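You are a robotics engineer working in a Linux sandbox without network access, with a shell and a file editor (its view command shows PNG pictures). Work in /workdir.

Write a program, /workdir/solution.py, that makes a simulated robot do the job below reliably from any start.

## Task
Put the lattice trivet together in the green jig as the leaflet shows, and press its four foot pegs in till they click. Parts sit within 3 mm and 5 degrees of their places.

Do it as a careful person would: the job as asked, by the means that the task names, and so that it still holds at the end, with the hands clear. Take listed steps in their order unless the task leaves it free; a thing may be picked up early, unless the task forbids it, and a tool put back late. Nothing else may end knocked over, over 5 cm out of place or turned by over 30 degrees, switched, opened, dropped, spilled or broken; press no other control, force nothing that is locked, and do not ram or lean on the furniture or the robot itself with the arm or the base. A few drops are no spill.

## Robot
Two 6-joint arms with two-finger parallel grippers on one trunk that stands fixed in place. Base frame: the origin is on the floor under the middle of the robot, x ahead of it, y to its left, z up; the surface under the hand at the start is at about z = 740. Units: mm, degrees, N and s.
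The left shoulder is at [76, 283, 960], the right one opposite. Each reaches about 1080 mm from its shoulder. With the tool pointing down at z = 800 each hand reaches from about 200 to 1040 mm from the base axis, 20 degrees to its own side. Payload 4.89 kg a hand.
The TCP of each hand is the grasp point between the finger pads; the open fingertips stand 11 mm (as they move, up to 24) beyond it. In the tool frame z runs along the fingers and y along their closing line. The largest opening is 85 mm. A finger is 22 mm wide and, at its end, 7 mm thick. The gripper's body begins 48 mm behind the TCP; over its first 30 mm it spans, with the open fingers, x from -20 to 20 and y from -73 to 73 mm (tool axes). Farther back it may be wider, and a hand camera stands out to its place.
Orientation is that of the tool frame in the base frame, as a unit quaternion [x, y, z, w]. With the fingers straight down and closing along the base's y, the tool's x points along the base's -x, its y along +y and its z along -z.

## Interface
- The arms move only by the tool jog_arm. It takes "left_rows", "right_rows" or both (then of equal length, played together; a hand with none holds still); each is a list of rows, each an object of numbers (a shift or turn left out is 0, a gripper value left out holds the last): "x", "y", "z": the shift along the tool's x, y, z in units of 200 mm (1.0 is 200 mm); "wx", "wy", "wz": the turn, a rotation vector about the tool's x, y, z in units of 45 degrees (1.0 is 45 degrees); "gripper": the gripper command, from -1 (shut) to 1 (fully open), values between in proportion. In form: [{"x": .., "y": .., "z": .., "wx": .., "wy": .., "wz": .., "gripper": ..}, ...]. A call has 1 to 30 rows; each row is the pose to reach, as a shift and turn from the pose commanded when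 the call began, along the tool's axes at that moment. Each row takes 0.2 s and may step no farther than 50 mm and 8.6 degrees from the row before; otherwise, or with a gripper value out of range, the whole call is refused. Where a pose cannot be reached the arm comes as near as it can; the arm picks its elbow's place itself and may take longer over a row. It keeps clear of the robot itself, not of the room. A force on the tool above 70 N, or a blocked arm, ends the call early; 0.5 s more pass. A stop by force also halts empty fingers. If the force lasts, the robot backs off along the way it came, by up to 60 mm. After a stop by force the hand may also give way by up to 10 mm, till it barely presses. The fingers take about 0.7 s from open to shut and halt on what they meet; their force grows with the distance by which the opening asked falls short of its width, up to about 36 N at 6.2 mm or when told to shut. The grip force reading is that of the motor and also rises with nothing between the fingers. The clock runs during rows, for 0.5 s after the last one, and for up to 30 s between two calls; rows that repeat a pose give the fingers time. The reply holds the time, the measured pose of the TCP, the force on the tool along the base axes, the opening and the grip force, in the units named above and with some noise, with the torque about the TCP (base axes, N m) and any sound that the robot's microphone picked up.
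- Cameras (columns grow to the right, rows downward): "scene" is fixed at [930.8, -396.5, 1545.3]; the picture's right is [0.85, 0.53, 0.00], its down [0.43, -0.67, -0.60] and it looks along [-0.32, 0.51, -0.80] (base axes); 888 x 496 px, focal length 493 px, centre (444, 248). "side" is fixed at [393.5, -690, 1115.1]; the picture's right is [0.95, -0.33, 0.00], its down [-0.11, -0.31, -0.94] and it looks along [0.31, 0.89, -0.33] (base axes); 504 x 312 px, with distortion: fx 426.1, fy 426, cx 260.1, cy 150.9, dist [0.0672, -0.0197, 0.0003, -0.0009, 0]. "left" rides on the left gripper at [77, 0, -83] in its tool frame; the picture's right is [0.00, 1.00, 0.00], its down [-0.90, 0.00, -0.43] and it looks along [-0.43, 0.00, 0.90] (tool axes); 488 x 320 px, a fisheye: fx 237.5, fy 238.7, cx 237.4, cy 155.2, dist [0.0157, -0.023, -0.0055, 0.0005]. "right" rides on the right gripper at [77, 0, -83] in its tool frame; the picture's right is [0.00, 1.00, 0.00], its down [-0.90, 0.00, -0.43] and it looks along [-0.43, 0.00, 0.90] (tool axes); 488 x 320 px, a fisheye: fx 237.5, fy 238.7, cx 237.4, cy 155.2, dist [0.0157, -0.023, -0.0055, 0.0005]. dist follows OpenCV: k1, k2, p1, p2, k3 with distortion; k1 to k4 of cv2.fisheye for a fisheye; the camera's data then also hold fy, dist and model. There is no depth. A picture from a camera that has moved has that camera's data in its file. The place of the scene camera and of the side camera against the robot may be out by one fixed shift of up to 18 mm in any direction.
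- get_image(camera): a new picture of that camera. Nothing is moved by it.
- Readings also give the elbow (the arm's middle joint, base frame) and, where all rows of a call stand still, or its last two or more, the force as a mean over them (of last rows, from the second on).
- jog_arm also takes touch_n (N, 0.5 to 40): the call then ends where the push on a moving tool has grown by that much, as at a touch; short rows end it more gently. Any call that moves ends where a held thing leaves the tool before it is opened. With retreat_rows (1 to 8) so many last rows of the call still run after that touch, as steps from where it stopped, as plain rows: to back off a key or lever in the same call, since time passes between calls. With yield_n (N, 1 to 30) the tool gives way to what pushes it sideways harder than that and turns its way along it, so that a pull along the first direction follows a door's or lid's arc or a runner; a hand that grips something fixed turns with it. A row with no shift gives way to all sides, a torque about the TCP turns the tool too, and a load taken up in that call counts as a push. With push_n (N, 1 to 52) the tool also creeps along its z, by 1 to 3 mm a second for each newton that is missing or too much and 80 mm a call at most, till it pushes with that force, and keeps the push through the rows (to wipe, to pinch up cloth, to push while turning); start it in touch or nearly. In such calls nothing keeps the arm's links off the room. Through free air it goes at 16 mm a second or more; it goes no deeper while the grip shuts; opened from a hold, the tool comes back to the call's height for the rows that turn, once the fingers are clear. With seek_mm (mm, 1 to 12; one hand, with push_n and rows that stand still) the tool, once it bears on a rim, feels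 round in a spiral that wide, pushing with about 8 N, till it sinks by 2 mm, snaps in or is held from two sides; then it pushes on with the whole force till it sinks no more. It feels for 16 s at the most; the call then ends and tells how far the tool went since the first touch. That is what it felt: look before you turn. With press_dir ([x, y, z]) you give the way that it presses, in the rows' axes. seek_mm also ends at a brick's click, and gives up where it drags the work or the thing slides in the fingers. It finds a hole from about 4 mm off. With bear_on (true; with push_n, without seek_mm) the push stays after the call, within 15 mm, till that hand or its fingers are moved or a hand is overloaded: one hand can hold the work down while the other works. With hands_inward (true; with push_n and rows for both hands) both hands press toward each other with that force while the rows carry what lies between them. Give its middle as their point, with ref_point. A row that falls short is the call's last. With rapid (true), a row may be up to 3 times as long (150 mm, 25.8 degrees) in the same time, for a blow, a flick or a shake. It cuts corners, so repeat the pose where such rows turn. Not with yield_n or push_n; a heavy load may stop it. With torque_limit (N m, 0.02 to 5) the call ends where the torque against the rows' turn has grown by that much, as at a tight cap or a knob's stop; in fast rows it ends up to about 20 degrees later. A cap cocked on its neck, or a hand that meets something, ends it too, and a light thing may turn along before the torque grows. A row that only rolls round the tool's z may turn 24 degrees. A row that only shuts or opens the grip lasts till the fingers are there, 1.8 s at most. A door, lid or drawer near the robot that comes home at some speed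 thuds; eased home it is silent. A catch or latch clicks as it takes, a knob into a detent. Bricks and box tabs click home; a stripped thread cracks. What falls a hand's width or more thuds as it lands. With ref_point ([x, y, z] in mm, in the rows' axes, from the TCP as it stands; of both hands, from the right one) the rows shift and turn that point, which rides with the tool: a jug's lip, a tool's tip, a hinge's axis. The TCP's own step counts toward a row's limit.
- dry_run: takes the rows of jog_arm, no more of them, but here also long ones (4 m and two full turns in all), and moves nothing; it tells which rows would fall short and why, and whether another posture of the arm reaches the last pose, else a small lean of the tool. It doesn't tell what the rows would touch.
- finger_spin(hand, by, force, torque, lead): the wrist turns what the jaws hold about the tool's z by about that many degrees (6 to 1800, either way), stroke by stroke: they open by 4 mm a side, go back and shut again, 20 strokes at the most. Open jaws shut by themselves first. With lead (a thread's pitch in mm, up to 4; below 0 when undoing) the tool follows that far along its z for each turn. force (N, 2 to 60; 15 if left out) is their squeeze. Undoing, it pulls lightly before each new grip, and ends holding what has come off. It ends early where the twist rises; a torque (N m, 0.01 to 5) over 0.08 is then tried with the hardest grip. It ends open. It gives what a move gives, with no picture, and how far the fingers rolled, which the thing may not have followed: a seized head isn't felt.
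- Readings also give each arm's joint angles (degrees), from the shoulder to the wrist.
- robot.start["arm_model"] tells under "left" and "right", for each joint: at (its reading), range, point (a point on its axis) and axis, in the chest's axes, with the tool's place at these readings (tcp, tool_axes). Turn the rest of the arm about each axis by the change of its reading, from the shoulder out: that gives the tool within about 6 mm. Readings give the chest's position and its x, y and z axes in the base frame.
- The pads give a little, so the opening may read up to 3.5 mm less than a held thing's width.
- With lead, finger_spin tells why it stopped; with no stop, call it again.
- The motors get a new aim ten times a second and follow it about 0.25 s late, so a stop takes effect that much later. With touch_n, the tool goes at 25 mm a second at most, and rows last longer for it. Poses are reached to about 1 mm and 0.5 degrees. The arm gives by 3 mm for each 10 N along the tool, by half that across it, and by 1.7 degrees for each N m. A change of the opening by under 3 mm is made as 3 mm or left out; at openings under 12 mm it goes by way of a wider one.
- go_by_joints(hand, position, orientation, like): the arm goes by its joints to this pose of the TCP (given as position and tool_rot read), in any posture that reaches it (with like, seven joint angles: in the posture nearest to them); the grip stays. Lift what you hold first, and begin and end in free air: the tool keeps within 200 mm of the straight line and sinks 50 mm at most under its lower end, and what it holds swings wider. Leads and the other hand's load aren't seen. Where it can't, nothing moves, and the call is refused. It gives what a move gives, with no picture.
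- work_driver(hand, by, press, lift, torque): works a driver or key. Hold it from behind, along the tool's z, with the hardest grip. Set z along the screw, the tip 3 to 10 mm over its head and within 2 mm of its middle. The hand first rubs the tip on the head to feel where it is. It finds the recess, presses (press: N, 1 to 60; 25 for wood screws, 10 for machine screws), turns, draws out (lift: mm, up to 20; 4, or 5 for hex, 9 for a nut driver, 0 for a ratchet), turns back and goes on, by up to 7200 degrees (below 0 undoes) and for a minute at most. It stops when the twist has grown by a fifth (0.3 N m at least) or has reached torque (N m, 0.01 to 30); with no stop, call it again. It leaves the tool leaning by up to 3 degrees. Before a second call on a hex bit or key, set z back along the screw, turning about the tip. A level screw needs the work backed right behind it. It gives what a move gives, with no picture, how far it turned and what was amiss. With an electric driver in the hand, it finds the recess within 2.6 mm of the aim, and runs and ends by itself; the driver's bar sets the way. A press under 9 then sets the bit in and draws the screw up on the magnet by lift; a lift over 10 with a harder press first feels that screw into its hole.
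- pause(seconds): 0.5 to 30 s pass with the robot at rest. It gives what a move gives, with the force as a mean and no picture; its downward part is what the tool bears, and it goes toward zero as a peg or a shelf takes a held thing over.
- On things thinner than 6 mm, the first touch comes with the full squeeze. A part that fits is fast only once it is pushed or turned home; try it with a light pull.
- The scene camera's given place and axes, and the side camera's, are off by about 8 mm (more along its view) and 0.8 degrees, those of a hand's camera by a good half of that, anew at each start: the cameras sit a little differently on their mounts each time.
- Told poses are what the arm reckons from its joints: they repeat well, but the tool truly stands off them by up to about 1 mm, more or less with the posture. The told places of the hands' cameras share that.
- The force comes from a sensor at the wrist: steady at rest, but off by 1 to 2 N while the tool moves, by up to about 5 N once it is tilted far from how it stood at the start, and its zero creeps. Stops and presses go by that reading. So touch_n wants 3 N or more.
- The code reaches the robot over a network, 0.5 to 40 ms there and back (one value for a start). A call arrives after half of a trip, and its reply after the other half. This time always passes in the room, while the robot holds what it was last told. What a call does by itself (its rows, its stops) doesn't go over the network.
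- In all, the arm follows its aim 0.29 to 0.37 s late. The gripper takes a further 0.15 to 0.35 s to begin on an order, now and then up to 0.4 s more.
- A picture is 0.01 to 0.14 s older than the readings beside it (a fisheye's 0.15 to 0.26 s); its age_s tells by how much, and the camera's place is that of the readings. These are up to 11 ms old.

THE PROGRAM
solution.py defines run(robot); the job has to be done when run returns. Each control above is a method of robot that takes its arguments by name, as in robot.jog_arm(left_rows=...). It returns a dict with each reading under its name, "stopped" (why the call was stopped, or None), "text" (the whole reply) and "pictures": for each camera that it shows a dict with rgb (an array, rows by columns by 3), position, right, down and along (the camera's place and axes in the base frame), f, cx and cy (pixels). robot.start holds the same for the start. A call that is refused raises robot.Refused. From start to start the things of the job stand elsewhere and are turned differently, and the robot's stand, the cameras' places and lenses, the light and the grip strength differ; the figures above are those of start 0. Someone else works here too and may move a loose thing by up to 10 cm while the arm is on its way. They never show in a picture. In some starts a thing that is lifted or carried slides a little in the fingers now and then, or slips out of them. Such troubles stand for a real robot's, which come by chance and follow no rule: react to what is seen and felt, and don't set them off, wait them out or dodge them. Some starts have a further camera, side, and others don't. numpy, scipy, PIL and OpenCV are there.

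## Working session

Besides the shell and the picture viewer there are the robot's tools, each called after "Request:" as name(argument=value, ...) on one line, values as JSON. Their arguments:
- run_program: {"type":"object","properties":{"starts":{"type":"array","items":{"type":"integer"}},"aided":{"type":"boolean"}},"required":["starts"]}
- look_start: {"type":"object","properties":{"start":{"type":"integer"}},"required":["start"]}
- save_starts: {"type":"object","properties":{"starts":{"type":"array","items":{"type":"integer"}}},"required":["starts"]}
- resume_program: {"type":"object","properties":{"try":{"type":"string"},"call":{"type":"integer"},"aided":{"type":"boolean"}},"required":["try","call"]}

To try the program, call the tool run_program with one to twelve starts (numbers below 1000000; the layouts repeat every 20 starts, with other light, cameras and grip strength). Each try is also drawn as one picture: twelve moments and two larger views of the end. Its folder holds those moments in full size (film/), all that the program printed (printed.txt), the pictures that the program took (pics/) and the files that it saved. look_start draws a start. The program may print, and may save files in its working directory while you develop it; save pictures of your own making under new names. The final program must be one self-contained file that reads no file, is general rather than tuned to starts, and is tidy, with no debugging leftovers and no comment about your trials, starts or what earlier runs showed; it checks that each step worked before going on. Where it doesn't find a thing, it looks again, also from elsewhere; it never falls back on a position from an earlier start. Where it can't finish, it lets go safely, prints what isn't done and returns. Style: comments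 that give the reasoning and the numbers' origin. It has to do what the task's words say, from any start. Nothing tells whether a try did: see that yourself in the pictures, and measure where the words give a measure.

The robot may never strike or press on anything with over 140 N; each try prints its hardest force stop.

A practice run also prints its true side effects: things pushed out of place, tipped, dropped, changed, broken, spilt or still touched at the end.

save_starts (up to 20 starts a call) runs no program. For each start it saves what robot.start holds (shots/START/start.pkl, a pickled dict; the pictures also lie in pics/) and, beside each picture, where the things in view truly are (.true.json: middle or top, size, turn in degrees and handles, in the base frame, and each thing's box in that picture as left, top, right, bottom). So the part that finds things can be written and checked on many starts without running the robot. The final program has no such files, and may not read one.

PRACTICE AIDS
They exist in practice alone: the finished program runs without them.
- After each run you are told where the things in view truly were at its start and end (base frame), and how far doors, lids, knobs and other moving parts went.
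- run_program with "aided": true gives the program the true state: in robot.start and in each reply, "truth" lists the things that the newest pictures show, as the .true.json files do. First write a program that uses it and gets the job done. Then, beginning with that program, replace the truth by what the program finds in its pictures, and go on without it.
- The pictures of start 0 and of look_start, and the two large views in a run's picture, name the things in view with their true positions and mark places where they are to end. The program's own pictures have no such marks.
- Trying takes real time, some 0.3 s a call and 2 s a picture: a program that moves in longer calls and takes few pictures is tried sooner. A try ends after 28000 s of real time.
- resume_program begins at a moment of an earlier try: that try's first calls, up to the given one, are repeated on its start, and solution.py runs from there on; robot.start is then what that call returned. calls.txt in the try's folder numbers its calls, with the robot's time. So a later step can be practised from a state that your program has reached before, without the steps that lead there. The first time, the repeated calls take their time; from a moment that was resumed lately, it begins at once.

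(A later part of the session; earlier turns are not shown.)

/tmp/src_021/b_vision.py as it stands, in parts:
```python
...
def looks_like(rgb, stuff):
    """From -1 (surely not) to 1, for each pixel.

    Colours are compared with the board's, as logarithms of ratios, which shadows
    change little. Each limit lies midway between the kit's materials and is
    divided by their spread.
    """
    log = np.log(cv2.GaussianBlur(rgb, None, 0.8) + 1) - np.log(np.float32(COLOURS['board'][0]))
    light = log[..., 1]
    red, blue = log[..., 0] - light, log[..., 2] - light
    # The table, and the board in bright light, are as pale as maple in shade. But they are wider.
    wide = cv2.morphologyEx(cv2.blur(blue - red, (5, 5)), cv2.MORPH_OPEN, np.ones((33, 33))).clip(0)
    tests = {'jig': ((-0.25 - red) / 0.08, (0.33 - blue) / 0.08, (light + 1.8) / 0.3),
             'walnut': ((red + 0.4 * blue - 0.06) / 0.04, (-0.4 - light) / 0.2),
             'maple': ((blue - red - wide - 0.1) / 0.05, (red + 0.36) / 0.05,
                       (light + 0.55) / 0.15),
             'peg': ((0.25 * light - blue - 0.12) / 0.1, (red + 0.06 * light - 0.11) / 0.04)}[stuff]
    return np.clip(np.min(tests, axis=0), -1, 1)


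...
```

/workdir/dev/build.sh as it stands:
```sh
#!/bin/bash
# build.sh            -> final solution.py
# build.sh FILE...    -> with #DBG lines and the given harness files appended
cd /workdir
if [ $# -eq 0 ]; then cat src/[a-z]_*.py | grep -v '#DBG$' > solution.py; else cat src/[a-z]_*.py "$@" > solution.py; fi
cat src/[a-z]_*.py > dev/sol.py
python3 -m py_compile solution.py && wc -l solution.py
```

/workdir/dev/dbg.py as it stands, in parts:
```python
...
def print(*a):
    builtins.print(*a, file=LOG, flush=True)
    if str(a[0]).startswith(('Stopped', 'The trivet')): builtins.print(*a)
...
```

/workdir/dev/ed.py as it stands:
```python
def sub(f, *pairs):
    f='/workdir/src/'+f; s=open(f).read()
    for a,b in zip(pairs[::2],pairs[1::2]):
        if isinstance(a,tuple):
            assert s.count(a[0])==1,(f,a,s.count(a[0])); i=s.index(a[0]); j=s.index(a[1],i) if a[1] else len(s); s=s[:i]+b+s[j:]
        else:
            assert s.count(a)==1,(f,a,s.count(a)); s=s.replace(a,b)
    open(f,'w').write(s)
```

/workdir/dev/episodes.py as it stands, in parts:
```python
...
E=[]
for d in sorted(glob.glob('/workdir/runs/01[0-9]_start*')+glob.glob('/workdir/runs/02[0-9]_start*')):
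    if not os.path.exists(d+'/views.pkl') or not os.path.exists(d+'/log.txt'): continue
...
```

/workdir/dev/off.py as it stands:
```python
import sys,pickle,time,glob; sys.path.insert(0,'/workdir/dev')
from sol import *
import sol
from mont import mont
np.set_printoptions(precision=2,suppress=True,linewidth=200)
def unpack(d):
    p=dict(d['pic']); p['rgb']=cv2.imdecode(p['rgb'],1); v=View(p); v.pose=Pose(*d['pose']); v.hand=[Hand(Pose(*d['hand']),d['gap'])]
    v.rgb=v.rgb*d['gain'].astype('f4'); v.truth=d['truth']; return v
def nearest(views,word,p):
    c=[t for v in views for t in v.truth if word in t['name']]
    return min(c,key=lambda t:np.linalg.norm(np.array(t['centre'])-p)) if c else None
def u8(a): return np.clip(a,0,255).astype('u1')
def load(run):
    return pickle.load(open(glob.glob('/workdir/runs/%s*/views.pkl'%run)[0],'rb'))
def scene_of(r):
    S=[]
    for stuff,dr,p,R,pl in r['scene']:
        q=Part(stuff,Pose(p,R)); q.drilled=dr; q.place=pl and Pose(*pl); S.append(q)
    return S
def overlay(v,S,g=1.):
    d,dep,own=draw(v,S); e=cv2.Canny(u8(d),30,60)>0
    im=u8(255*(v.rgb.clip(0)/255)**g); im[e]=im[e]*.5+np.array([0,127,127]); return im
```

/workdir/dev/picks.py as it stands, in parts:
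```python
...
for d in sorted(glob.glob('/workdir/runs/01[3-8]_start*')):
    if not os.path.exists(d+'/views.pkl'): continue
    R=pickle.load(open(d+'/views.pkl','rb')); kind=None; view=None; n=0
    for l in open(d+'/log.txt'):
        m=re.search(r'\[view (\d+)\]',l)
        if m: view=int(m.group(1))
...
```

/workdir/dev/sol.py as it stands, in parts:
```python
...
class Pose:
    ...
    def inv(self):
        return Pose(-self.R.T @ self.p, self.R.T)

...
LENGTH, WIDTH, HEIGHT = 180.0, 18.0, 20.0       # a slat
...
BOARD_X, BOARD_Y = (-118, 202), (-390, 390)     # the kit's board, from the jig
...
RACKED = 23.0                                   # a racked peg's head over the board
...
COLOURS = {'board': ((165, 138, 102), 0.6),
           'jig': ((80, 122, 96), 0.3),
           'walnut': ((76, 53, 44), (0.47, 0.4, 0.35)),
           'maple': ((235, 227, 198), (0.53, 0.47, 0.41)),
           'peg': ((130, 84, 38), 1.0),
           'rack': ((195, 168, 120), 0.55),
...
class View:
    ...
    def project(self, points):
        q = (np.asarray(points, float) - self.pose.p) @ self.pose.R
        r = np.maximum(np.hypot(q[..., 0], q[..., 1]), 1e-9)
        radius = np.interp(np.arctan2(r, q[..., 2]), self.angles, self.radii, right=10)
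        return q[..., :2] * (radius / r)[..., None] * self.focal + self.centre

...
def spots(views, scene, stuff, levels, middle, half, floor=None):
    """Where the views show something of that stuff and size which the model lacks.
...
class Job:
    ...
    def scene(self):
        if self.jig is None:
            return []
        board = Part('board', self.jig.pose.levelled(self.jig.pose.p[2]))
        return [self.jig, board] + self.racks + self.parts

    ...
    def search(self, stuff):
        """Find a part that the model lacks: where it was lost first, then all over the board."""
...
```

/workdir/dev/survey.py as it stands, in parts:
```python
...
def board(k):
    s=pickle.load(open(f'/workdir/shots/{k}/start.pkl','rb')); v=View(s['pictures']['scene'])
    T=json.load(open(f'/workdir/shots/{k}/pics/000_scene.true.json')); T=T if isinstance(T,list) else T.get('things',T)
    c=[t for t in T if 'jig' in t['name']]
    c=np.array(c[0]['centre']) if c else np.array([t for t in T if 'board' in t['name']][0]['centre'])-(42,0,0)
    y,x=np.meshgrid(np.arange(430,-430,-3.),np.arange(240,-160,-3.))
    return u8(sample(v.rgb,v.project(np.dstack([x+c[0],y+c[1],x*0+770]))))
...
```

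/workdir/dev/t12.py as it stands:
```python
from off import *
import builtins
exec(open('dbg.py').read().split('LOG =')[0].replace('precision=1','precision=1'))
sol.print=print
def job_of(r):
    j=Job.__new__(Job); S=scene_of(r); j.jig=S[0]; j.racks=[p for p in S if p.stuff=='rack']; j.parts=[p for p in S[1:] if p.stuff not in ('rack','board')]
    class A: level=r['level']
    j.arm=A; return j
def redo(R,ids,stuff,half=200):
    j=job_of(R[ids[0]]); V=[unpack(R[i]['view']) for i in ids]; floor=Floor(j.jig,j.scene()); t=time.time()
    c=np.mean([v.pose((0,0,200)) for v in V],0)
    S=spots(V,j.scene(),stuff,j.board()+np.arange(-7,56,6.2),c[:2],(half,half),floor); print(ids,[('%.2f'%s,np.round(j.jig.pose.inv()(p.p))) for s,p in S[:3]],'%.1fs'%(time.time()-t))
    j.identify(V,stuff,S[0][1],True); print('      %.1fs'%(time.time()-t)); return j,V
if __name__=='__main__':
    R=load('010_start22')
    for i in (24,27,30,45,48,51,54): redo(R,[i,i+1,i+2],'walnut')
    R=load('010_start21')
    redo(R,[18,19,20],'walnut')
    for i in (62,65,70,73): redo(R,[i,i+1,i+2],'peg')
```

View /tmp/a.png

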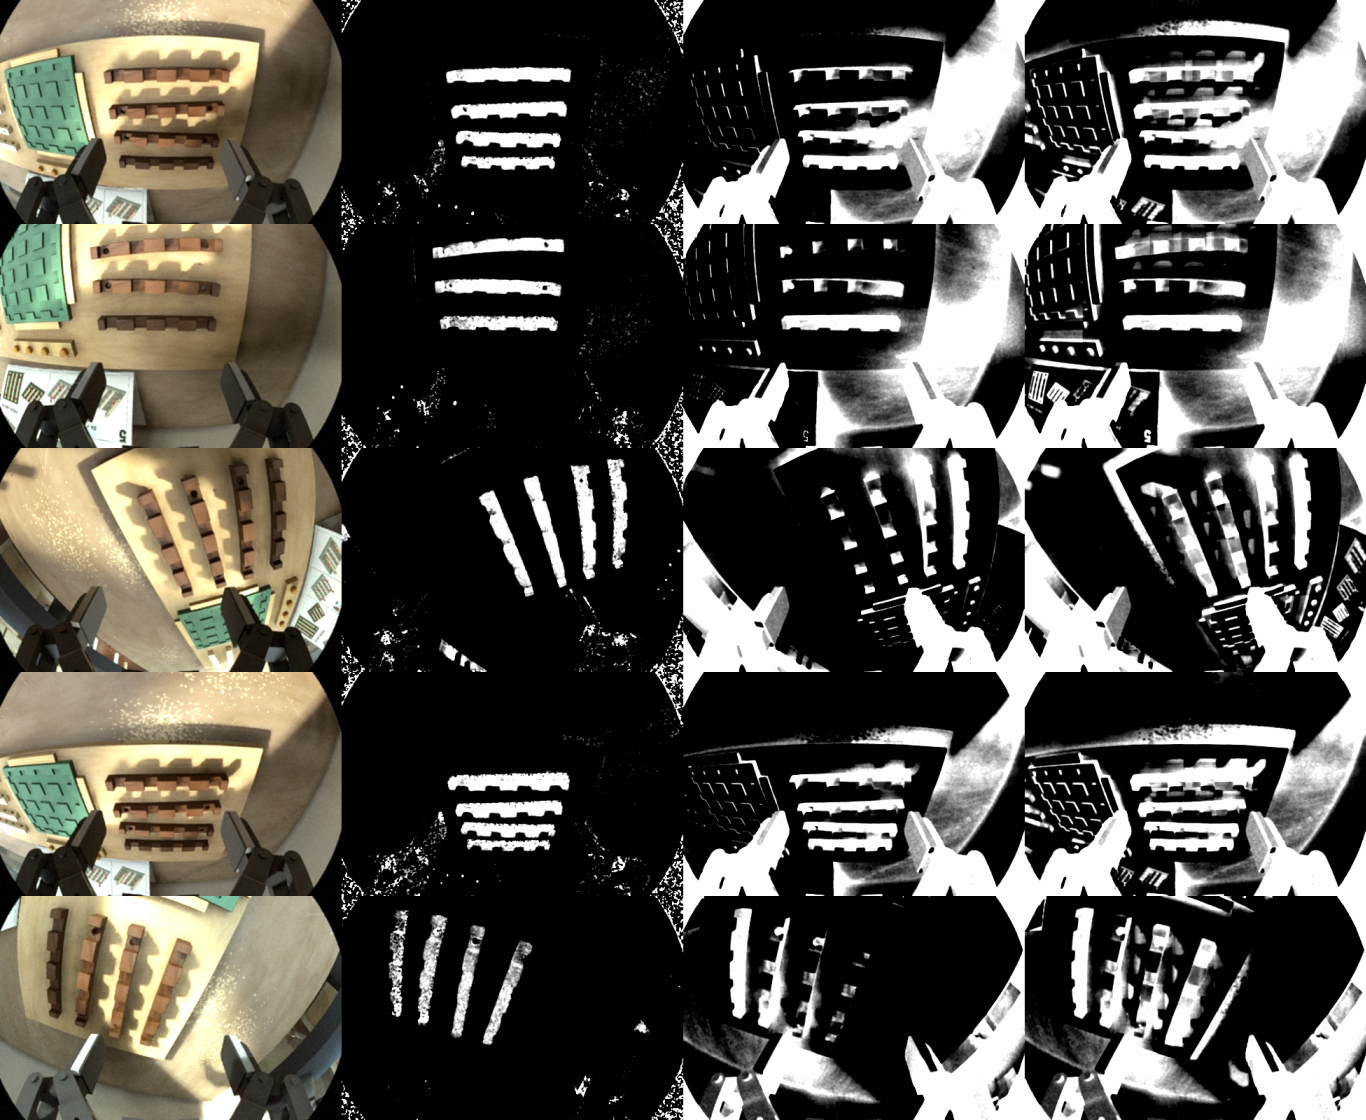

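```bash
cd /workdir/dev && export OMP_NUM_THREADS=1 && cat > stock.py <<'E'
# collect take_stock view triples: /tmp/stock.pkl
from t12 import *
import re,os
out=[]
for d in sorted(glob.glob('/workdir/runs/01[3-9]_start*')+glob.glob('/workdir/runs/02[0-9]_start*')):
    if not os.path.exists(d+'/views.pkl') or not os.path.exists(d+'/log.txt'): continue
    R=pickle.load(open(d+'/views.pkl','rb')); groups=[]; cur=None
    for line in open(d+'/log.txt'):
        m=re.search(r'\[view (\d+)\]',line)
        if line.startswith('calib'): cur=[]; groups.append(cur)
        elif m and cur is not None and len(cur)<3: cur.append(int(m.group(1)))
        elif not m: cur=None
    for ids in groups:
        if ids: out.append(dict(name=os.path.basename(d).replace('_start','-'),side=1 if R[ids[0]]['side']=='left' else -1,recs=[R[i] for i in ids]))
pickle.dump(out,open('/tmp/stock.pkl','wb')); print(len(out))
E
python3 stock.py; cat > t35.py <<'E'
from t12 import *
import multiprocessing as mp
sol.print=lambda *a:None
S=[s for s in pickle.load(open('/tmp/stock.pkl','rb'))]
def variant(k):
    def f(rgb,stuff):
        log=np.log(cv2.GaussianBlur(rgb,None,.8)+1)-np.log(np.float32(COLOURS['board'][0])); light=log[...,1]; red,blue=log[...,0]-light,log[...,2]-light
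        sun=cv2.morphologyEx(cv2.blur(light,(5,5)),cv2.MORPH_CLOSE,np.ones((33,33))).clip(0)
        hue=(red+.4*blue-.06)/.04
        t={'old':(-.4-light)/.2,'none':hue,'sun.15':(sun-.15-light)/.2,'flat':(.2-light)/.2}[k]
        return np.minimum(hue,t).clip(-1,1)
    return f
K=['old','none','sun.15','flat']
def one(s):
    j=job_of(s['recs'][0]); V=[unpack(r['view']) for r in s['recs']]; side=s['side']; j.parts=[p for p in j.parts if p.stuff!='walnut']
    mid=j.jig.pose((np.mean(BOARD_X),side*BOARD_Y[1]/2,0))[:2]; out={}
    T=[np.array(t['centre']) for v in V for t in v.truth or [] if 'walnut slat' in t['name']]
    for k in K:
        sol.looks_like=variant(k); tr=[];fa=[0]
        for sc,top in spots(V,j.scene(),'walnut',[j.board()+HEIGHT],mid,(260,260)):
            x,y,_=j.jig.pose.inv()(top.p)
            if not(BOARD_X[0]<x<BOARD_X[1] and side*y>0): continue
            (tr if T and min(np.linalg.norm(t[:2]-top.p[:2]) for t in T)<12 else fa).append(float(sc))
        out[k]=(min((tr+[0]*4)[:4]) if side>0 else np.nan,max(fa))
    return s['name'],out
if __name__=='__main__':
    cv2.setNumThreads(1)
    with mp.Pool(2) as P: O=P.map(one,S,2)
    for k in K:
        a=np.array([o[k] for _,o in O]); print(k,'true',np.nanpercentile(a[:,0],[0,5,25,50]).round(2).tolist(),'false',np.percentile(a[:,1],[50,95,100]).round(2).tolist(),[(n,round(o[k][0],2)) for n,o in O if o[k][0]<.6][:8])
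E
time python3 t35.py
```

```text
112
old true [0.0, 0.54, 0.57, 0.6] false [0.15, 0.15, 0.22] [('013-72', 0.6), ('013-73', 0.59), ('013-77', 0.57), ('013-78', 0.56), ('013-79', 0.57), ('013-82', 0.54), ('016-111', 0.54), ('016-112', 0.58)]
none true [0.65, 0.68, 0.71, 0.73] false [0.15, 0.15, 0.22] []
sun.15 true [0.49, 0.68, 0.71, 0.73] false [0.15, 0.15, 0.22] [('019-156', 0.49)]
flat true [0.65, 0.68, 0.71, 0.73] false [0.15, 0.15, 0.22] []
real	2m51.242s
user	5m22.526s
sys	0m4.307s
```

```bash
cd /workdir/dev && export OMP_NUM_THREADS=1 && python3 - <<'E'
from ed import sub
sub('b_vision.py',
"""             'walnut': ((red + 0.4 * blue - 0.06) / 0.04, (-0.4 - light) / 0.2),
""","""             'walnut': [(red + 0.4 * blue - 0.06) / 0.04],     # in the sun it is not even dark
""")
E
cd /workdir && dev/build.sh dev/dbg.py >/dev/null && cd dev && cat > t36.py <<'E'
from t12 import *
import multiprocessing as mp
sol.print=lambda *a:None
S=[s for s in pickle.load(open('/tmp/stock.pkl','rb'))]
def one(s):
    j=job_of(s['recs'][0]); V=[unpack(r['view']) for r in s['recs']]; side=s['side']; out={}
    mid=j.jig.pose((np.mean(BOARD_X),side*BOARD_Y[1]/2,0))[:2]
    for stuff in sys.argv[1:]:
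        j.parts=[p for p in j.parts if p.stuff!=stuff]; j.racks=[]
        T={tuple(t['centre']) for v in V for t in v.truth or [] if stuff in t['name'] and 'block' not in t['name']}
        T=[np.array(t) for t in T if side*j.jig.pose.inv()(t)[1]>0]
        tr=[];fa=[0]
        for sc,top in spots(V,j.scene(),stuff,[j.board()+(RACKED+6 if stuff=='peg' else HEIGHT)],mid,(260,260)):
            x,y,_=j.jig.pose.inv()(top.p)
            if not(BOARD_X[0]<x<BOARD_X[1] and side*y>0): continue
            (tr if T and min(np.linalg.norm(t[:2]-top.p[:2]) for t in T)<12 else fa).append(float(sc))
        out[stuff]=(min((tr+[0]*4)[:len(T)]) if T else np.nan,max(fa))
    return s['name'],out
if __name__=='__main__':
    cv2.setNumThreads(1)
    with mp.Pool(2) as P: O=P.map(one,S,2)
    for k in sys.argv[1:]:
        a=np.array([o[k] for _,o in O]); print(k,'true',np.nanpercentile(a[:,0],[0,5,25,50]).round(2).tolist(),'false',np.percentile(a[:,1],[50,95,100]).round(2).tolist(),sorted([(round(o[k][0],2),n) for n,o in O if o[k][0]<.6])[:10])
E
python3 t36.py peg maple; timeout 400 python3 ebench.py e walnut
```

```text
peg true [0.29, 0.63, 0.7, 0.77] false [0.27, 0.28, 0.29] [(0.29, '019-156')]
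maple true [0.89, 0.9, 0.92, 0.93] false [0.15, 0.34, 0.71] []
013_start82:25 walnut rank 1 true 0.72 false 0.74 [  2. 378.  -3.] tilt 90 [array([-96., 347.,   5.])] far 24
016_start115:39 walnut rank 9 true 0.00 false 0.43 [-121.   69.    5.] tilt 18 [array([-164.,   68.,  -13.])] far 118
walnut true [0.6 0.7 0.7] false [0.2 0.3 0.4]
```

```bash
cd /workdir/dev && export OMP_NUM_THREADS=1 && cat > t34.py <<'E'
from t12 import *
R=load('019_start156'); rows=[]
for i in (7,8,16):
    v=unpack(R[i]['view']); rgb=v.rgb
    log=np.log(cv2.GaussianBlur(rgb,None,.8)+1)-np.log(np.float32(COLOURS['board'][0])); light=log[...,1]; red,blue=log[...,0]-light,log[...,2]-light
    t=[(0.25*light-blue-.12)/.1,(red+.06*light-.11)/.04]
    rows.append(np.hstack([u8(rgb)]+[np.dstack([u8(127+127*x.clip(-1,1))]*3) for x in t])[90:260])
    j=job_of(R[i])
    for y in (75,25,-25,-75):
        u,w=v.project(j.jig.pose((155,y,7))).round().astype(int); u2,w2=v.project(j.jig.pose((130,y,-13))).round().astype(int)
        if 0<=u<488 and 0<=w<320: print(i,y,'light %.2f red %.2f blue %.2f'%(light[w,u],red[w,u],blue[w,u]),'board %.2f %.2f %.2f'%(light[w2,u2],red[w2,u2],blue[w2,u2]))
cv2.imwrite('/tmp/a.png',np.vstack(rows)[...,::-1])
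E
python3 t34.py
```

```text
7 75 light -0.20 red 0.15 blue -0.49 board 0.15 -0.05 -0.02
7 25 light -0.40 red 0.19 blue -0.61 board 0.11 -0.03 -0.02
7 -25 light -0.59 red 0.24 blue -0.81 board 0.18 -0.05 -0.02
7 -75 light -0.37 red 0.22 blue -0.69 board 0.27 -0.06 0.00
8 75 light 0.17 red 0.11 blue -0.35 board 0.12 -0.05 0.01
8 25 light 0.24 red 0.10 blue -0.31 board 0.13 -0.05 0.00
8 -25 light 0.21 red 0.10 blue -0.34 board 0.16 -0.05 0.03
8 -75 light 0.15 red 0.10 blue -0.40 board 0.31 -0.08 0.03
16 75 light -0.36 red 0.24 blue -0.43 board -0.28 0.06 -0.04
16 25 light -0.26 red 0.23 blue -0.43 board -0.33 0.07 -0.04
16 -25 light -0.29 red 0.22 blue -0.42 board -0.38 0.07 -0.02
16 -75 light -0.19 red 0.22 blue -0.40 board -0.32 0.05 -0.01
```

View /tmp/a.png

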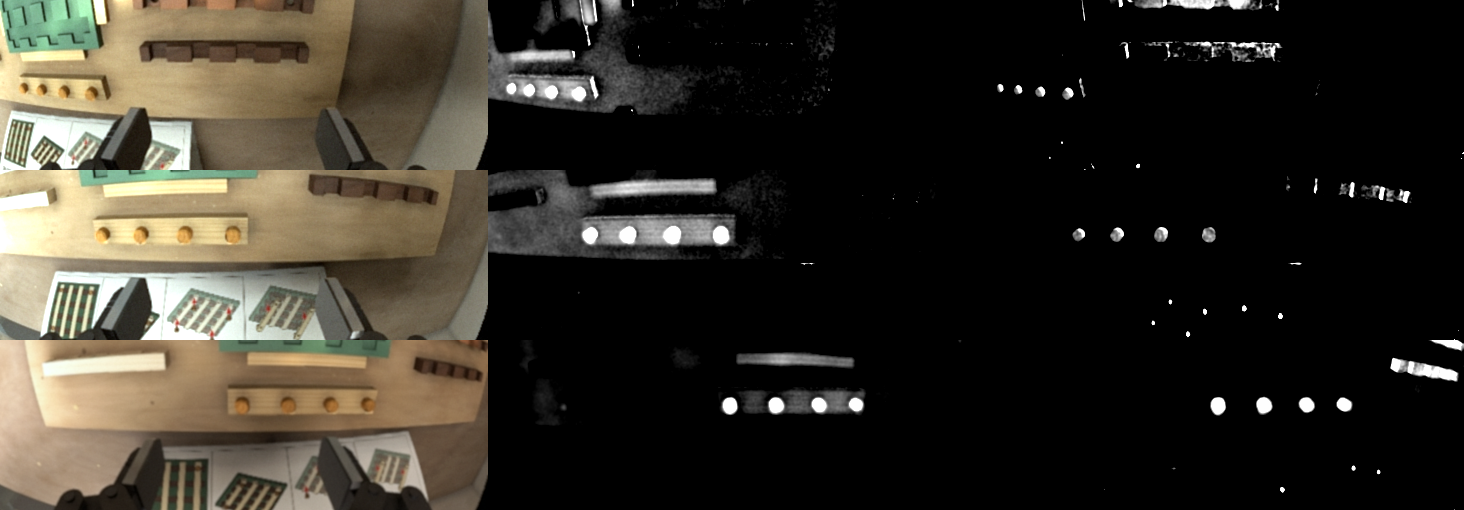

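```bash
cd /workdir && dev/build.sh dev/dbg.py && cp -r src /tmp/src_022
```

```text
1853 solution.py
```

Request:
run_program(starts=[156,1010,1024,1044,1116,1124,1147,1157,1137,1117,1055,1092], aided=true)

```text
start 156: the program ran to its end; ended at 646 s after 334 calls; force stops 0; side effects: none; picture: runs/028_start156/film.png
truly, at the start (base frame, mm): drilled walnut slat middle [646.0, 265.0, 769.0], turned -88.0 degrees; drilled maple slat middle [702.0, -225.0, 769.0], turned -92.0 degrees; plain walnut slat middle [590.0, 265.0, 769.0], turned -89.0 degrees; plain maple slat middle [758.0, -225.0, 769.0], turned -91.0 degrees; plain walnut slat middle [758.0, 265.0, 769.0], turned -91.0 degrees; plain maple slat middle [646.0, -225.0, 769.0], turned -89.0 degrees; drilled walnut slat middle [702.0, 265.0, 769.0], turned -92.0 degrees; drilled maple slat middle [590.0, -225.0, 769.0], turned -88.0 degrees; foot peg middle [808.0, 95.0, 774.0], turned -90.0 degrees; foot peg middle [808.0, 45.0, 774.0], turned -90.0 degrees; foot peg middle [808.0, -5.0, 774.0], turned -90.0 degrees; foot peg middle [808.0, -55.0, 774.0], turned -90.0 degrees; trivet jig middle [653.0, 20.0, 766.0], turned -90.0 degrees; trivet kit board middle [695.0, 20.0, 757.0], turned -90.0 degrees
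truly, at the end (base frame, mm): drilled walnut slat middle [585.0, 20.0, 778.0], turned -90.0 degrees; drilled maple slat middle [654.0, 89.0, 777.0], turned -180.0 degrees; plain walnut slat middle [631.0, 20.0, 777.0], turned -90.0 degrees; plain maple slat middle [654.0, -3.0, 777.0], turned -180.0 degrees; plain walnut slat middle [677.0, 20.0, 777.0], turned -90.0 degrees; plain maple slat middle [654.0, 43.0, 777.0], turned 0.0 degrees; drilled walnut slat middle [723.0, 20.0, 778.0], turned -90.0 degrees; drilled maple slat middle [654.0, -49.0, 777.0], turned 0.0 degrees; foot peg middle [723.0, 89.0, 785.0], turned -91.0 degrees; foot peg middle [585.0, 89.0, 785.0], turned -91.0 degrees; foot peg middle [585.0, -49.0, 785.0], turned -90.0 degrees; foot peg middle [723.0, -49.0, 785.0], turned -89.0 degrees; oak drawer pull middle [405.0, -690.0, 754.0], turned 87.0 degrees; walnut candle block middle [485.0, -700.0, 754.0], turned 98.0 degrees; beech door wedge middle [570.0, -690.0, 754.0], turned 94.0 degrees
The trivet is together and its four pegs are home.

start 1010: the program ran to its end; ended at 675 s after 341 calls; force stops 0; side effects: none; picture: runs/028_start1010/film.png
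truly, at the start (base frame, mm): drilled walnut slat middle [696.0, 215.0, 769.0], turned -88.0 degrees; drilled maple slat middle [752.0, -275.0, 769.0], turned -92.0 degrees; plain walnut slat middle [640.0, 215.0, 769.0], turned -89.0 degrees; plain maple slat middle [808.0, -275.0, 769.0], turned -91.0 degrees; plain walnut slat middle [808.0, 215.0, 769.0], turned -91.0 degrees; plain maple slat middle [696.0, -275.0, 769.0], turned -89.0 degrees; drilled walnut slat middle [752.0, 215.0, 769.0], turned -92.0 degrees; drilled maple slat middle [640.0, -275.0, 769.0], turned -88.0 degrees; foot peg middle [858.0, 45.0, 774.0], turned -90.0 degrees; foot peg middle [858.0, -5.0, 774.0], turned -90.0 degrees; foot peg middle [858.0, -55.0, 774.0], turned -90.0 degrees; foot peg middle [858.0, -105.0, 774.0], turned -90.0 degrees; trivet jig middle [703.0, -30.0, 766.0], turned -90.0 degrees; trivet kit board middle [745.0, -30.0, 757.0], turned -90.0 degrees
truly, at the end (base frame, mm): drilled walnut slat middle [635.0, -31.0, 778.0], turned -90.0 degrees; drilled maple slat middle [704.0, 38.0, 777.0], turned -180.0 degrees; plain walnut slat middle [681.0, -31.0, 777.0], turned -90.0 degrees; plain maple slat middle [704.0, -54.0, 777.0], turned -180.0 degrees; plain walnut slat middle [727.0, -30.0, 777.0], turned -90.0 degrees; plain maple slat middle [704.0, -8.0, 777.0], turned 0.0 degrees; drilled walnut slat middle [773.0, -30.0, 778.0], turned -90.0 degrees; drilled maple slat middle [704.0, -100.0, 777.0], turned 0.0 degrees; foot peg middle [635.0, -100.0, 785.0], turned -90.0 degrees; foot peg middle [773.0, -99.0, 785.0], turned -91.0 degrees; foot peg middle [773.0, 39.0, 785.0], turned -89.0 degrees; foot peg middle [635.0, 38.0, 785.0], turned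 -89.0 degrees; oak drawer pull middle [455.0, -740.0, 754.0], turned 87.0 degrees; walnut candle block middle [535.0, -750.0, 754.0], turned 98.0 degrees
The trivet is together and its four pegs are home.

start 1024: the program ran to its end; ended at 618 s after 322 calls; force stops 0; side effects: none; picture: runs/028_start1024/film.png
truly, at the start (base frame, mm): drilled walnut slat middle [596.0, 265.0, 769.0], turned -88.0 degrees; drilled maple slat middle [652.0, -225.0, 769.0], turned -92.0 degrees; plain walnut slat middle [540.0, 265.0, 769.0], turned -89.0 degrees; plain maple slat middle [708.0, -225.0, 769.0], turned -91.0 degrees; plain walnut slat middle [708.0, 265.0, 769.0], turned -91.0 degrees; plain maple slat middle [596.0, -225.0, 769.0], turned -89.0 degrees; drilled walnut slat middle [652.0, 265.0, 769.0], turned -92.0 degrees; drilled maple slat middle [540.0, -225.0, 769.0], turned -88.0 degrees; foot peg middle [758.0, 95.0, 774.0], turned -90.0 degrees; foot peg middle [758.0, 45.0, 774.0], turned -90.0 degrees; foot peg middle [758.0, -5.0, 774.0], turned -90.0 degrees; foot peg middle [758.0, -55.0, 774.0], turned -90.0 degrees; trivet jig middle [603.0, 20.0, 766.0], turned -90.0 degrees; trivet kit board middle [645.0, 20.0, 757.0], turned -90.0 degrees; trivet leaflet middle [922.0, 59.0, 873.0], turned -91.0 degrees
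truly, at the end (base frame, mm): drilled walnut slat middle [535.0, 20.0, 778.0], turned -90.0 degrees; drilled maple slat middle [604.0, 89.0, 777.0], turned -180.0 degrees; plain walnut slat middle [581.0, 20.0, 777.0], turned -90.0 degrees; plain maple slat middle [604.0, -3.0, 777.0], turned -180.0 degrees; plain walnut slat middle [627.0, 20.0, 777.0], turned -90.0 degrees; plain maple slat middle [604.0, 43.0, 777.0], turned 0.0 degrees; drilled walnut slat middle [673.0, 20.0, 778.0], turned -90.0 degrees; drilled maple slat middle [604.0, -49.0, 777.0], turned 0.0 degrees; foot peg middle [673.0, 89.0, 785.0], turned -90.0 degrees; foot peg middle [535.0, 89.0, 785.0], turned -91.0 degrees; foot peg middle [535.0, -49.0, 785.0], turned -90.0 degrees; foot peg middle [673.0, -49.0, 785.0], turned -90.0 degrees; walnut candle block middle [435.0, -700.0, 754.0], turned 98.0 degrees; oak drawer pull middle [355.0, -690.0, 754.0], turned 87.0 degrees; beech door wedge middle [520.0, -690.0, 754.0], turned 94.0 degrees
The trivet is together and its four pegs are home.

start 1044: the program ran to its end; ended at 696 s after 349 calls; force stops 0; side effects: none; picture: runs/028_start1044/film.png
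truly, at the start (base frame, mm): drilled walnut slat middle [596.0, 265.0, 769.0], turned -88.0 degrees; drilled maple slat middle [652.0, -225.0, 769.0], turned -92.0 degrees; plain walnut slat middle [540.0, 265.0, 769.0], turned -89.0 degrees; plain maple slat middle [708.0, -225.0, 769.0], turned -91.0 degrees; plain walnut slat middle [708.0, 265.0, 769.0], turned -91.0 degrees; plain maple slat middle [596.0, -225.0, 769.0], turned -89.0 degrees; drilled walnut slat middle [652.0, 265.0, 769.0], turned -92.0 degrees; drilled maple slat middle [540.0, -225.0, 769.0], turned -88.0 degrees; foot peg middle [758.0, 95.0, 774.0], turned -90.0 degrees; foot peg middle [758.0, 45.0, 774.0], turned -90.0 degrees; foot peg middle [758.0, -5.0, 774.0], turned -90.0 degrees; foot peg middle [758.0, -55.0, 774.0], turned -90.0 degrees; trivet jig middle [603.0, 20.0, 766.0], turned -90.0 degrees; trivet kit board middle [645.0, 20.0, 757.0], turned -90.0 degrees
truly, at the end (base frame, mm): drilled walnut slat middle [535.0, 20.0, 778.0], turned -90.0 degrees; drilled maple slat middle [603.0, 89.0, 777.0], turned -179.0 degrees; plain walnut slat middle [581.0, 20.0, 777.0], turned -90.0 degrees; plain maple slat middle [604.0, -3.0, 777.0], turned -180.0 degrees; plain walnut slat middle [627.0, 21.0, 777.0], turned -90.0 degrees; plain maple slat middle [604.0, 43.0, 777.0], turned 0.0 degrees; drilled walnut slat middle [673.0, 21.0, 778.0], turned -90.0 degrees; drilled maple slat middle [604.0, -49.0, 777.0], turned 0.0 degrees; foot peg middle [672.0, 90.0, 785.0], turned -90.0 degrees; foot peg middle [534.0, 89.0, 785.0], turned -90.0 degrees; foot peg middle [535.0, -49.0, 785.0], turned -89.0 degrees; foot peg middle [673.0, -48.0, 785.0], turned -90.0 degrees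; walnut candle block middle [435.0, -700.0, 754.0], turned 98.0 degrees; oak drawer pull middle [355.0, -690.0, 754.0], turned 87.0 degrees; beech door wedge middle [520.0, -690.0, 754.0], turned 94.0 degrees
The trivet is together and its four pegs are home.

start 1116: the program ran to its end; ended at 596 s after 321 calls; force stops 0; side effects: none; picture: runs/028_start1116/film.png
truly, at the start (base frame, mm): drilled walnut slat middle [646.0, 265.0, 769.0], turned -88.0 degrees; drilled maple slat middle [702.0, -225.0, 769.0], turned -92.0 degrees; plain walnut slat middle [590.0, 265.0, 769.0], turned -89.0 degrees; plain maple slat middle [758.0, -225.0, 769.0], turned -91.0 degrees; plain walnut slat middle [758.0, 265.0, 769.0], turned -91.0 degrees; plain maple slat middle [646.0, -225.0, 769.0], turned -89.0 degrees; drilled walnut slat middle [702.0, 265.0, 769.0], turned -92.0 degrees; drilled maple slat middle [590.0, -225.0, 769.0], turned -88.0 degrees; foot peg middle [808.0, 95.0, 774.0], turned -90.0 degrees; foot peg middle [808.0, 45.0, 774.0], turned -90.0 degrees; foot peg middle [808.0, -5.0, 774.0], turned -90.0 degrees; foot peg middle [808.0, -55.0, 774.0], turned -90.0 degrees; trivet jig middle [653.0, 20.0, 766.0], turned -90.0 degrees; trivet kit board middle [695.0, 20.0, 757.0], turned -90.0 degrees
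truly, at the end (base frame, mm): drilled walnut slat middle [585.0, 20.0, 778.0], turned -90.0 degrees; drilled maple slat middle [654.0, 89.0, 777.0], turned 180.0 degrees; plain walnut slat middle [631.0, 19.0, 777.0], turned -90.0 degrees; plain maple slat middle [654.0, -3.0, 777.0], turned 180.0 degrees; plain walnut slat middle [677.0, 19.0, 777.0], turned -90.0 degrees; plain maple slat middle [654.0, 43.0, 777.0], turned 0.0 degrees; drilled walnut slat middle [723.0, 19.0, 778.0], turned -90.0 degrees; drilled maple slat middle [654.0, -49.0, 777.0], turned 0.0 degrees; foot peg middle [723.0, 88.0, 785.0], turned -90.0 degrees; foot peg middle [585.0, 89.0, 785.0], turned -91.0 degrees; foot peg middle [585.0, -49.0, 785.0], turned -90.0 degrees; foot peg middle [723.0, -50.0, 785.0], turned -91.0 degrees; oak drawer pull middle [405.0, -690.0, 754.0], turned 87.0 degrees; walnut candle block middle [485.0, -700.0, 754.0], turned 98.0 degrees; beech door wedge middle [570.0, -690.0, 754.0], turned 94.0 degrees
The trivet is together and its four pegs are home.

start 1124: the program ran to its end; ended at 636 s after 332 calls; force stops 0; side effects: none; picture: runs/028_start1124/film.png
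truly, at the start (base frame, mm): drilled walnut slat middle [596.0, 265.0, 769.0], turned -88.0 degrees; drilled maple slat middle [652.0, -225.0, 769.0], turned -92.0 degrees; plain walnut slat middle [540.0, 265.0, 769.0], turned -89.0 degrees; plain maple slat middle [708.0, -225.0, 769.0], turned -91.0 degrees; plain walnut slat middle [708.0, 265.0, 769.0], turned -91.0 degrees; plain maple slat middle [596.0, -225.0, 769.0], turned -89.0 degrees; drilled walnut slat middle [652.0, 265.0, 769.0], turned -92.0 degrees; drilled maple slat middle [540.0, -225.0, 769.0], turned -88.0 degrees; foot peg middle [758.0, 95.0, 774.0], turned -90.0 degrees; foot peg middle [758.0, 45.0, 774.0], turned -90.0 degrees; foot peg middle [758.0, -5.0, 774.0], turned -90.0 degrees; foot peg middle [758.0, -55.0, 774.0], turned -90.0 degrees; trivet jig middle [603.0, 20.0, 766.0], turned -90.0 degrees; trivet kit board middle [645.0, 20.0, 757.0], turned -90.0 degrees; trivet leaflet middle [922.0, 59.0, 873.0], turned -91.0 degrees
truly, at the end (base frame, mm): drilled walnut slat middle [535.0, 21.0, 778.0], turned -90.0 degrees; drilled maple slat middle [604.0, 90.0, 777.0], turned 180.0 degrees; plain walnut slat middle [581.0, 21.0, 777.0], turned -90.0 degrees; plain maple slat middle [604.0, -2.0, 777.0], turned 180.0 degrees; plain walnut slat middle [627.0, 21.0, 777.0], turned -90.0 degrees; plain maple slat middle [604.0, 44.0, 777.0], turned 0.0 degrees; drilled walnut slat middle [673.0, 20.0, 778.0], turned -90.0 degrees; drilled maple slat middle [604.0, -48.0, 777.0], turned 0.0 degrees; foot peg middle [673.0, 89.0, 785.0], turned -90.0 degrees; foot peg middle [535.0, 90.0, 785.0], turned -91.0 degrees; foot peg middle [535.0, -48.0, 785.0], turned -90.0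 degrees; foot peg middle [673.0, -49.0, 785.0], turned -90.0 degrees; walnut candle block middle [435.0, -700.0, 754.0], turned 98.0 degrees; oak drawer pull middle [355.0, -690.0, 754.0], turned 87.0 degrees; beech door wedge middle [520.0, -690.0, 754.0], turned 94.0 degrees
The trivet is together and its four pegs are home.

start 1147: the program ran to its end; ended at 606 s after 321 calls; force stops 0; side effects: none; picture: runs/028_start1147/film.png
truly, at the start (base frame, mm): drilled walnut slat middle [646.0, 265.0, 769.0], turned -88.0 degrees; drilled maple slat middle [702.0, -225.0, 769.0], turned -92.0 degrees; plain walnut slat middle [590.0, 265.0, 769.0], turned -89.0 degrees; plain maple slat middle [758.0, -225.0, 769.0], turned -91.0 degrees; plain walnut slat middle [758.0, 265.0, 769.0], turned -91.0 degrees; plain maple slat middle [646.0, -225.0, 769.0], turned -89.0 degrees; drilled walnut slat middle [702.0, 265.0, 769.0], turned -92.0 degrees; drilled maple slat middle [590.0, -225.0, 769.0], turned -88.0 degrees; foot peg middle [808.0, 95.0, 774.0], turned -90.0 degrees; foot peg middle [808.0, 45.0, 774.0], turned -90.0 degrees; foot peg middle [808.0, -5.0, 774.0], turned -90.0 degrees; foot peg middle [808.0, -55.0, 774.0], turned -90.0 degrees; trivet jig middle [653.0, 20.0, 766.0], turned -90.0 degrees; trivet kit board middle [695.0, 20.0, 757.0], turned -90.0 degrees
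truly, at the end (base frame, mm): drilled walnut slat middle [585.0, 20.0, 778.0], turned -90.0 degrees; drilled maple slat middle [654.0, 89.0, 777.0], turned 180.0 degrees; plain walnut slat middle [631.0, 20.0, 777.0], turned -90.0 degrees; plain maple slat middle [654.0, -3.0, 777.0], turned 180.0 degrees; plain walnut slat middle [677.0, 20.0, 777.0], turned -90.0 degrees; plain maple slat middle [654.0, 43.0, 777.0], turned 0.0 degrees; drilled walnut slat middle [723.0, 20.0, 778.0], turned -90.0 degrees; drilled maple slat middle [654.0, -49.0, 777.0], turned 0.0 degrees; foot peg middle [723.0, 89.0, 785.0], turned -90.0 degrees; foot peg middle [585.0, 89.0, 785.0], turned -90.0 degrees; foot peg middle [585.0, -49.0, 785.0], turned -90.0 degrees; foot peg middle [724.0, -49.0, 785.0], turned -90.0 degrees; oak drawer pull middle [405.0, -690.0, 754.0], turned 87.0 degrees; walnut candle block middle [485.0, -700.0, 754.0], turned 98.0 degrees; beech door wedge middle [570.0, -690.0, 754.0], turned 94.0 degrees
The trivet is together and its four pegs are home.

start 1157: the program ran to its end; ended at 676 s after 343 calls; force stops 0; side effects: none; picture: runs/028_start1157/film.png
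truly, at the start (base frame, mm): drilled walnut slat middle [646.0, 315.0, 769.0], turned -88.0 degrees; drilled maple slat middle [702.0, -175.0, 769.0], turned -92.0 degrees; plain walnut slat middle [590.0, 315.0, 769.0], turned -89.0 degrees; plain maple slat middle [758.0, -175.0, 769.0], turned -91.0 degrees; plain walnut slat middle [758.0, 315.0, 769.0], turned -91.0 degrees; plain maple slat middle [646.0, -175.0, 769.0], turned -89.0 degrees; drilled walnut slat middle [702.0, 315.0, 769.0], turned -92.0 degrees; drilled maple slat middle [590.0, -175.0, 769.0], turned -88.0 degrees; foot peg middle [808.0, 145.0, 774.0], turned -90.0 degrees; foot peg middle [808.0, 95.0, 774.0], turned -90.0 degrees; foot peg middle [808.0, 45.0, 774.0], turned -90.0 degrees; foot peg middle [808.0, -5.0, 774.0], turned -90.0 degrees; trivet jig middle [653.0, 70.0, 766.0], turned -90.0 degrees; trivet kit board middle [695.0, 70.0, 757.0], turned -90.0 degrees
truly, at the end (base frame, mm): drilled walnut slat middle [584.0, 69.0, 778.0], turned -90.0 degrees; drilled maple slat middle [653.0, 138.0, 777.0], turned -180.0 degrees; plain walnut slat middle [630.0, 69.0, 777.0], turned -90.0 degrees; plain maple slat middle [653.0, 46.0, 777.0], turned -180.0 degrees; plain walnut slat middle [676.0, 69.0, 777.0], turned -90.0 degrees; plain maple slat middle [653.0, 92.0, 777.0], turned -180.0 degrees; drilled walnut slat middle [722.0, 70.0, 778.0], turned -90.0 degrees; drilled maple slat middle [654.0, 0.0, 777.0], turned 0.0 degrees; foot peg middle [722.0, 139.0, 785.0], turned -90.0 degrees; foot peg middle [585.0, 0.0, 785.0], turned -90.0 degrees; foot peg middle [584.0, 138.0, 785.0], turned -89.0 degrees; foot peg middle [723.0, 1.0, 785.0], turned -89.0 degrees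; oak drawer pull middle [405.0, -640.0, 754.0], turned 87.0 degrees; walnut candle block middle [485.0, -650.0, 754.0], turned 98.0 degrees; beech door wedge middle [570.0, -640.0, 754.0], turned 94.0 degrees; trivet jig middle [653.0, 69.0, 766.0], turned -90.0 degrees
The trivet is together and its four pegs are home.

start 1137: the program ran to its end; ended at 649 s after 343 calls; force stops 0; side effects: none; picture: runs/028_start1137/film.png
truly, at the start (base frame, mm): drilled walnut slat middle [646.0, 315.0, 769.0], turned -88.0 degrees; drilled maple slat middle [702.0, -175.0, 769.0], turned -92.0 degrees; plain walnut slat middle [590.0, 315.0, 769.0], turned -89.0 degrees; plain maple slat middle [758.0, -175.0, 769.0], turned -91.0 degrees; plain walnut slat middle [758.0, 315.0, 769.0], turned -91.0 degrees; plain maple slat middle [646.0, -175.0, 769.0], turned -89.0 degrees; drilled walnut slat middle [702.0, 315.0, 769.0], turned -92.0 degrees; drilled maple slat middle [590.0, -175.0, 769.0], turned -88.0 degrees; foot peg middle [808.0, 145.0, 774.0], turned -90.0 degrees; foot peg middle [808.0, 95.0, 774.0], turned -90.0 degrees; foot peg middle [808.0, 45.0, 774.0], turned -90.0 degrees; foot peg middle [808.0, -5.0, 774.0], turned -90.0 degrees; trivet jig middle [653.0, 70.0, 766.0], turned -90.0 degrees; trivet kit board middle [695.0, 70.0, 757.0], turned -90.0 degrees
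truly, at the end (base frame, mm): drilled walnut slat middle [585.0, 69.0, 778.0], turned -90.0 degrees; drilled maple slat middle [654.0, 139.0, 777.0], turned -180.0 degrees; plain walnut slat middle [631.0, 70.0, 777.0], turned -90.0 degrees; plain maple slat middle [654.0, 47.0, 777.0], turned -180.0 degrees; plain walnut slat middle [677.0, 70.0, 777.0], turned -90.0 degrees; plain maple slat middle [654.0, 93.0, 777.0], turned -180.0 degrees; drilled walnut slat middle [723.0, 70.0, 778.0], turned -90.0 degrees; drilled maple slat middle [654.0, 1.0, 777.0], turned 0.0 degrees; foot peg middle [723.0, 139.0, 785.0], turned -90.0 degrees; foot peg middle [585.0, 0.0, 785.0], turned -90.0 degrees; foot peg middle [585.0, 138.0, 785.0], turned -90.0 degrees; foot peg middle [723.0, 1.0, 785.0], turned -90.0 degrees; oak drawer pull middle [405.0, -640.0, 754.0], turned 87.0 degrees; walnut candle block middle [485.0, -650.0, 754.0], turned 98.0 degrees; beech door wedge middle [570.0, -640.0, 754.0], turned 94.0 degrees; trivet jig middle [654.0, 70.0, 766.0], turned -90.0 degrees
The trivet is together and its four pegs are home.

start 1117: the program ran to its end; ended at 636 s after 324 calls; force stops 0; side effects: none; picture: runs/028_start1117/film.png
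truly, at the start (base frame, mm): drilled walnut slat middle [646.0, 315.0, 769.0], turned -88.0 degrees; drilled maple slat middle [702.0, -175.0, 769.0], turned -92.0 degrees; plain walnut slat middle [590.0, 315.0, 769.0], turned -89.0 degrees; plain maple slat middle [758.0, -175.0, 769.0], turned -91.0 degrees; plain walnut slat middle [758.0, 315.0, 769.0], turned -91.0 degrees; plain maple slat middle [646.0, -175.0, 769.0], turned -89.0 degrees; drilled walnut slat middle [702.0, 315.0, 769.0], turned -92.0 degrees; drilled maple slat middle [590.0, -175.0, 769.0], turned -88.0 degrees; foot peg middle [808.0, 145.0, 774.0], turned -90.0 degrees; foot peg middle [808.0, 95.0, 774.0], turned -90.0 degrees; foot peg middle [808.0, 45.0, 774.0], turned -90.0 degrees; foot peg middle [808.0, -5.0, 774.0], turned -90.0 degrees; trivet jig middle [653.0, 70.0, 766.0], turned -90.0 degrees; trivet kit board middle [695.0, 70.0, 757.0], turned -90.0 degrees
truly, at the end (base frame, mm): drilled walnut slat middle [583.0, 70.0, 778.0], turned -89.0 degrees; drilled maple slat middle [652.0, 140.0, 777.0], turned -180.0 degrees; plain walnut slat middle [629.0, 70.0, 777.0], turned -90.0 degrees; plain maple slat middle [653.0, 48.0, 777.0], turned -180.0 degrees; plain walnut slat middle [675.0, 71.0, 777.0], turned -90.0 degrees; plain maple slat middle [652.0, 94.0, 777.0], turned 1.0 degrees; drilled walnut slat middle [721.0, 72.0, 778.0], turned -90.0 degrees; drilled maple slat middle [653.0, 2.0, 777.0], turned 1.0 degrees; foot peg middle [584.0, 1.0, 785.0], turned -90.0 degrees; foot peg middle [722.0, 3.0, 785.0], turned -90.0 degrees; foot peg middle [721.0, 141.0, 785.0], turned -90.0 degrees; foot peg middle [583.0, 139.0, 785.0], turned -90.0 degrees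; oak drawer pull middle [405.0, -640.0, 754.0], turned 87.0 degrees; walnut candle block middle [485.0, -650.0, 754.0], turned 98.0 degrees; beech door wedge middle [570.0, -640.0, 754.0], turned 94.0 degrees; trivet jig middle [653.0, 71.0, 766.0], turned -89.0 degrees
The trivet is together and its four pegs are home.

start 1055: the program ran to its end; ended at 660 s after 346 calls; force stops 0; side effects: none; picture: runs/028_start1055/film.png
truly, at the start (base frame, mm): drilled walnut slat middle [596.0, 265.0, 769.0], turned -88.0 degrees; drilled maple slat middle [652.0, -225.0, 769.0], turned -92.0 degrees; plain walnut slat middle [540.0, 265.0, 769.0], turned -89.0 degrees; plain maple slat middle [708.0, -225.0, 769.0], turned -91.0 degrees; plain walnut slat middle [708.0, 265.0, 769.0], turned -91.0 degrees; plain maple slat middle [596.0, -225.0, 769.0], turned -89.0 degrees; drilled walnut slat middle [652.0, 265.0, 769.0], turned -92.0 degrees; drilled maple slat middle [540.0, -225.0, 769.0], turned -88.0 degrees; foot peg middle [758.0, 95.0, 774.0], turned -90.0 degrees; foot peg middle [758.0, 45.0, 774.0], turned -90.0 degrees; foot peg middle [758.0, -5.0, 774.0], turned -90.0 degrees; foot peg middle [758.0, -55.0, 774.0], turned -90.0 degrees; trivet jig middle [603.0, 20.0, 766.0], turned -90.0 degrees; trivet kit board middle [645.0, 20.0, 757.0], turned -90.0 degrees
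truly, at the end (base frame, mm): drilled walnut slat middle [535.0, 20.0, 778.0], turned -90.0 degrees; drilled maple slat middle [603.0, 89.0, 777.0], turned -180.0 degrees; plain walnut slat middle [581.0, 20.0, 777.0], turned -90.0 degrees; plain maple slat middle [604.0, -3.0, 777.0], turned -180.0 degrees; plain walnut slat middle [627.0, 21.0, 777.0], turned -90.0 degrees; plain maple slat middle [604.0, 43.0, 777.0], turned 0.0 degrees; drilled walnut slat middle [673.0, 20.0, 778.0], turned -90.0 degrees; drilled maple slat middle [604.0, -49.0, 777.0], turned 0.0 degrees; foot peg middle [673.0, 89.0, 785.0], turned -90.0 degrees; foot peg middle [535.0, -49.0, 785.0], turned -90.0 degrees; foot peg middle [535.0, 89.0, 785.0], turned -90.0 degrees; foot peg middle [673.0, -49.0, 785.0], turned -90.0 degrees; walnut candle block middle [435.0, -700.0, 754.0], turned 98.0 degrees; oak drawer pull middle [355.0, -690.0, 754.0], turned 87.0 degrees; beech door wedge middle [520.0, -690.0, 754.0], turned 94.0 degrees
The trivet is together and its four pegs are home.

start 1092: the program ran to its end; ended at 691 s after 347 calls; force stops 0; side effects: none; picture: runs/028_start1092/film.png
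truly, at the start (base frame, mm): drilled walnut slat middle [746.0, 365.0, 769.0], turned -88.0 degrees; drilled maple slat middle [802.0, -125.0, 769.0], turned -92.0 degrees; plain walnut slat middle [690.0, 365.0, 769.0], turned -89.0 degrees; plain maple slat middle [858.0, -125.0, 769.0], turned -91.0 degrees; plain walnut slat middle [858.0, 365.0, 769.0], turned -91.0 degrees; plain maple slat middle [746.0, -125.0, 769.0], turned -89.0 degrees; drilled walnut slat middle [802.0, 365.0, 769.0], turned -92.0 degrees; drilled maple slat middle [690.0, -125.0, 769.0], turned -88.0 degrees; foot peg middle [908.0, 195.0, 774.0], turned -90.0 degrees; foot peg middle [908.0, 145.0, 774.0], turned -90.0 degrees; foot peg middle [908.0, 95.0, 774.0], turned -90.0 degrees; foot peg middle [908.0, 45.0, 774.0], turned -90.0 degrees
truly, at the end (base frame, mm): drilled walnut slat middle [685.0, 120.0, 778.0], turned -90.0 degrees; drilled maple slat middle [754.0, 189.0, 777.0], turned -180.0 degrees; plain walnut slat middle [731.0, 120.0, 777.0], turned -90.0 degrees; plain maple slat middle [754.0, 97.0, 777.0], turned -180.0 degrees; plain walnut slat middle [777.0, 120.0, 777.0], turned -90.0 degrees; plain maple slat middle [754.0, 143.0, 777.0], turned 0.0 degrees; drilled walnut slat middle [823.0, 120.0, 778.0], turned -90.0 degrees; drilled maple slat middle [754.0, 51.0, 777.0], turned 0.0 degrees; foot peg middle [823.0, 189.0, 785.0], turned -89.0 degrees; foot peg middle [685.0, 189.0, 785.0], turned -90.0 degrees; foot peg middle [685.0, 51.0, 785.0], turned -90.0 degrees; foot peg middle [823.0, 51.0, 785.0], turned -90.0 degrees; oak drawer pull middle [505.0, -590.0, 754.0], turned 87.0 degrees; walnut candle block middle [585.0, -600.0, 754.0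], turned 98.0 degrees; beech door wedge middle [670.0, -590.0, 754.0], turned 94.0 degrees
The trivet is together and its four pegs are home.
```

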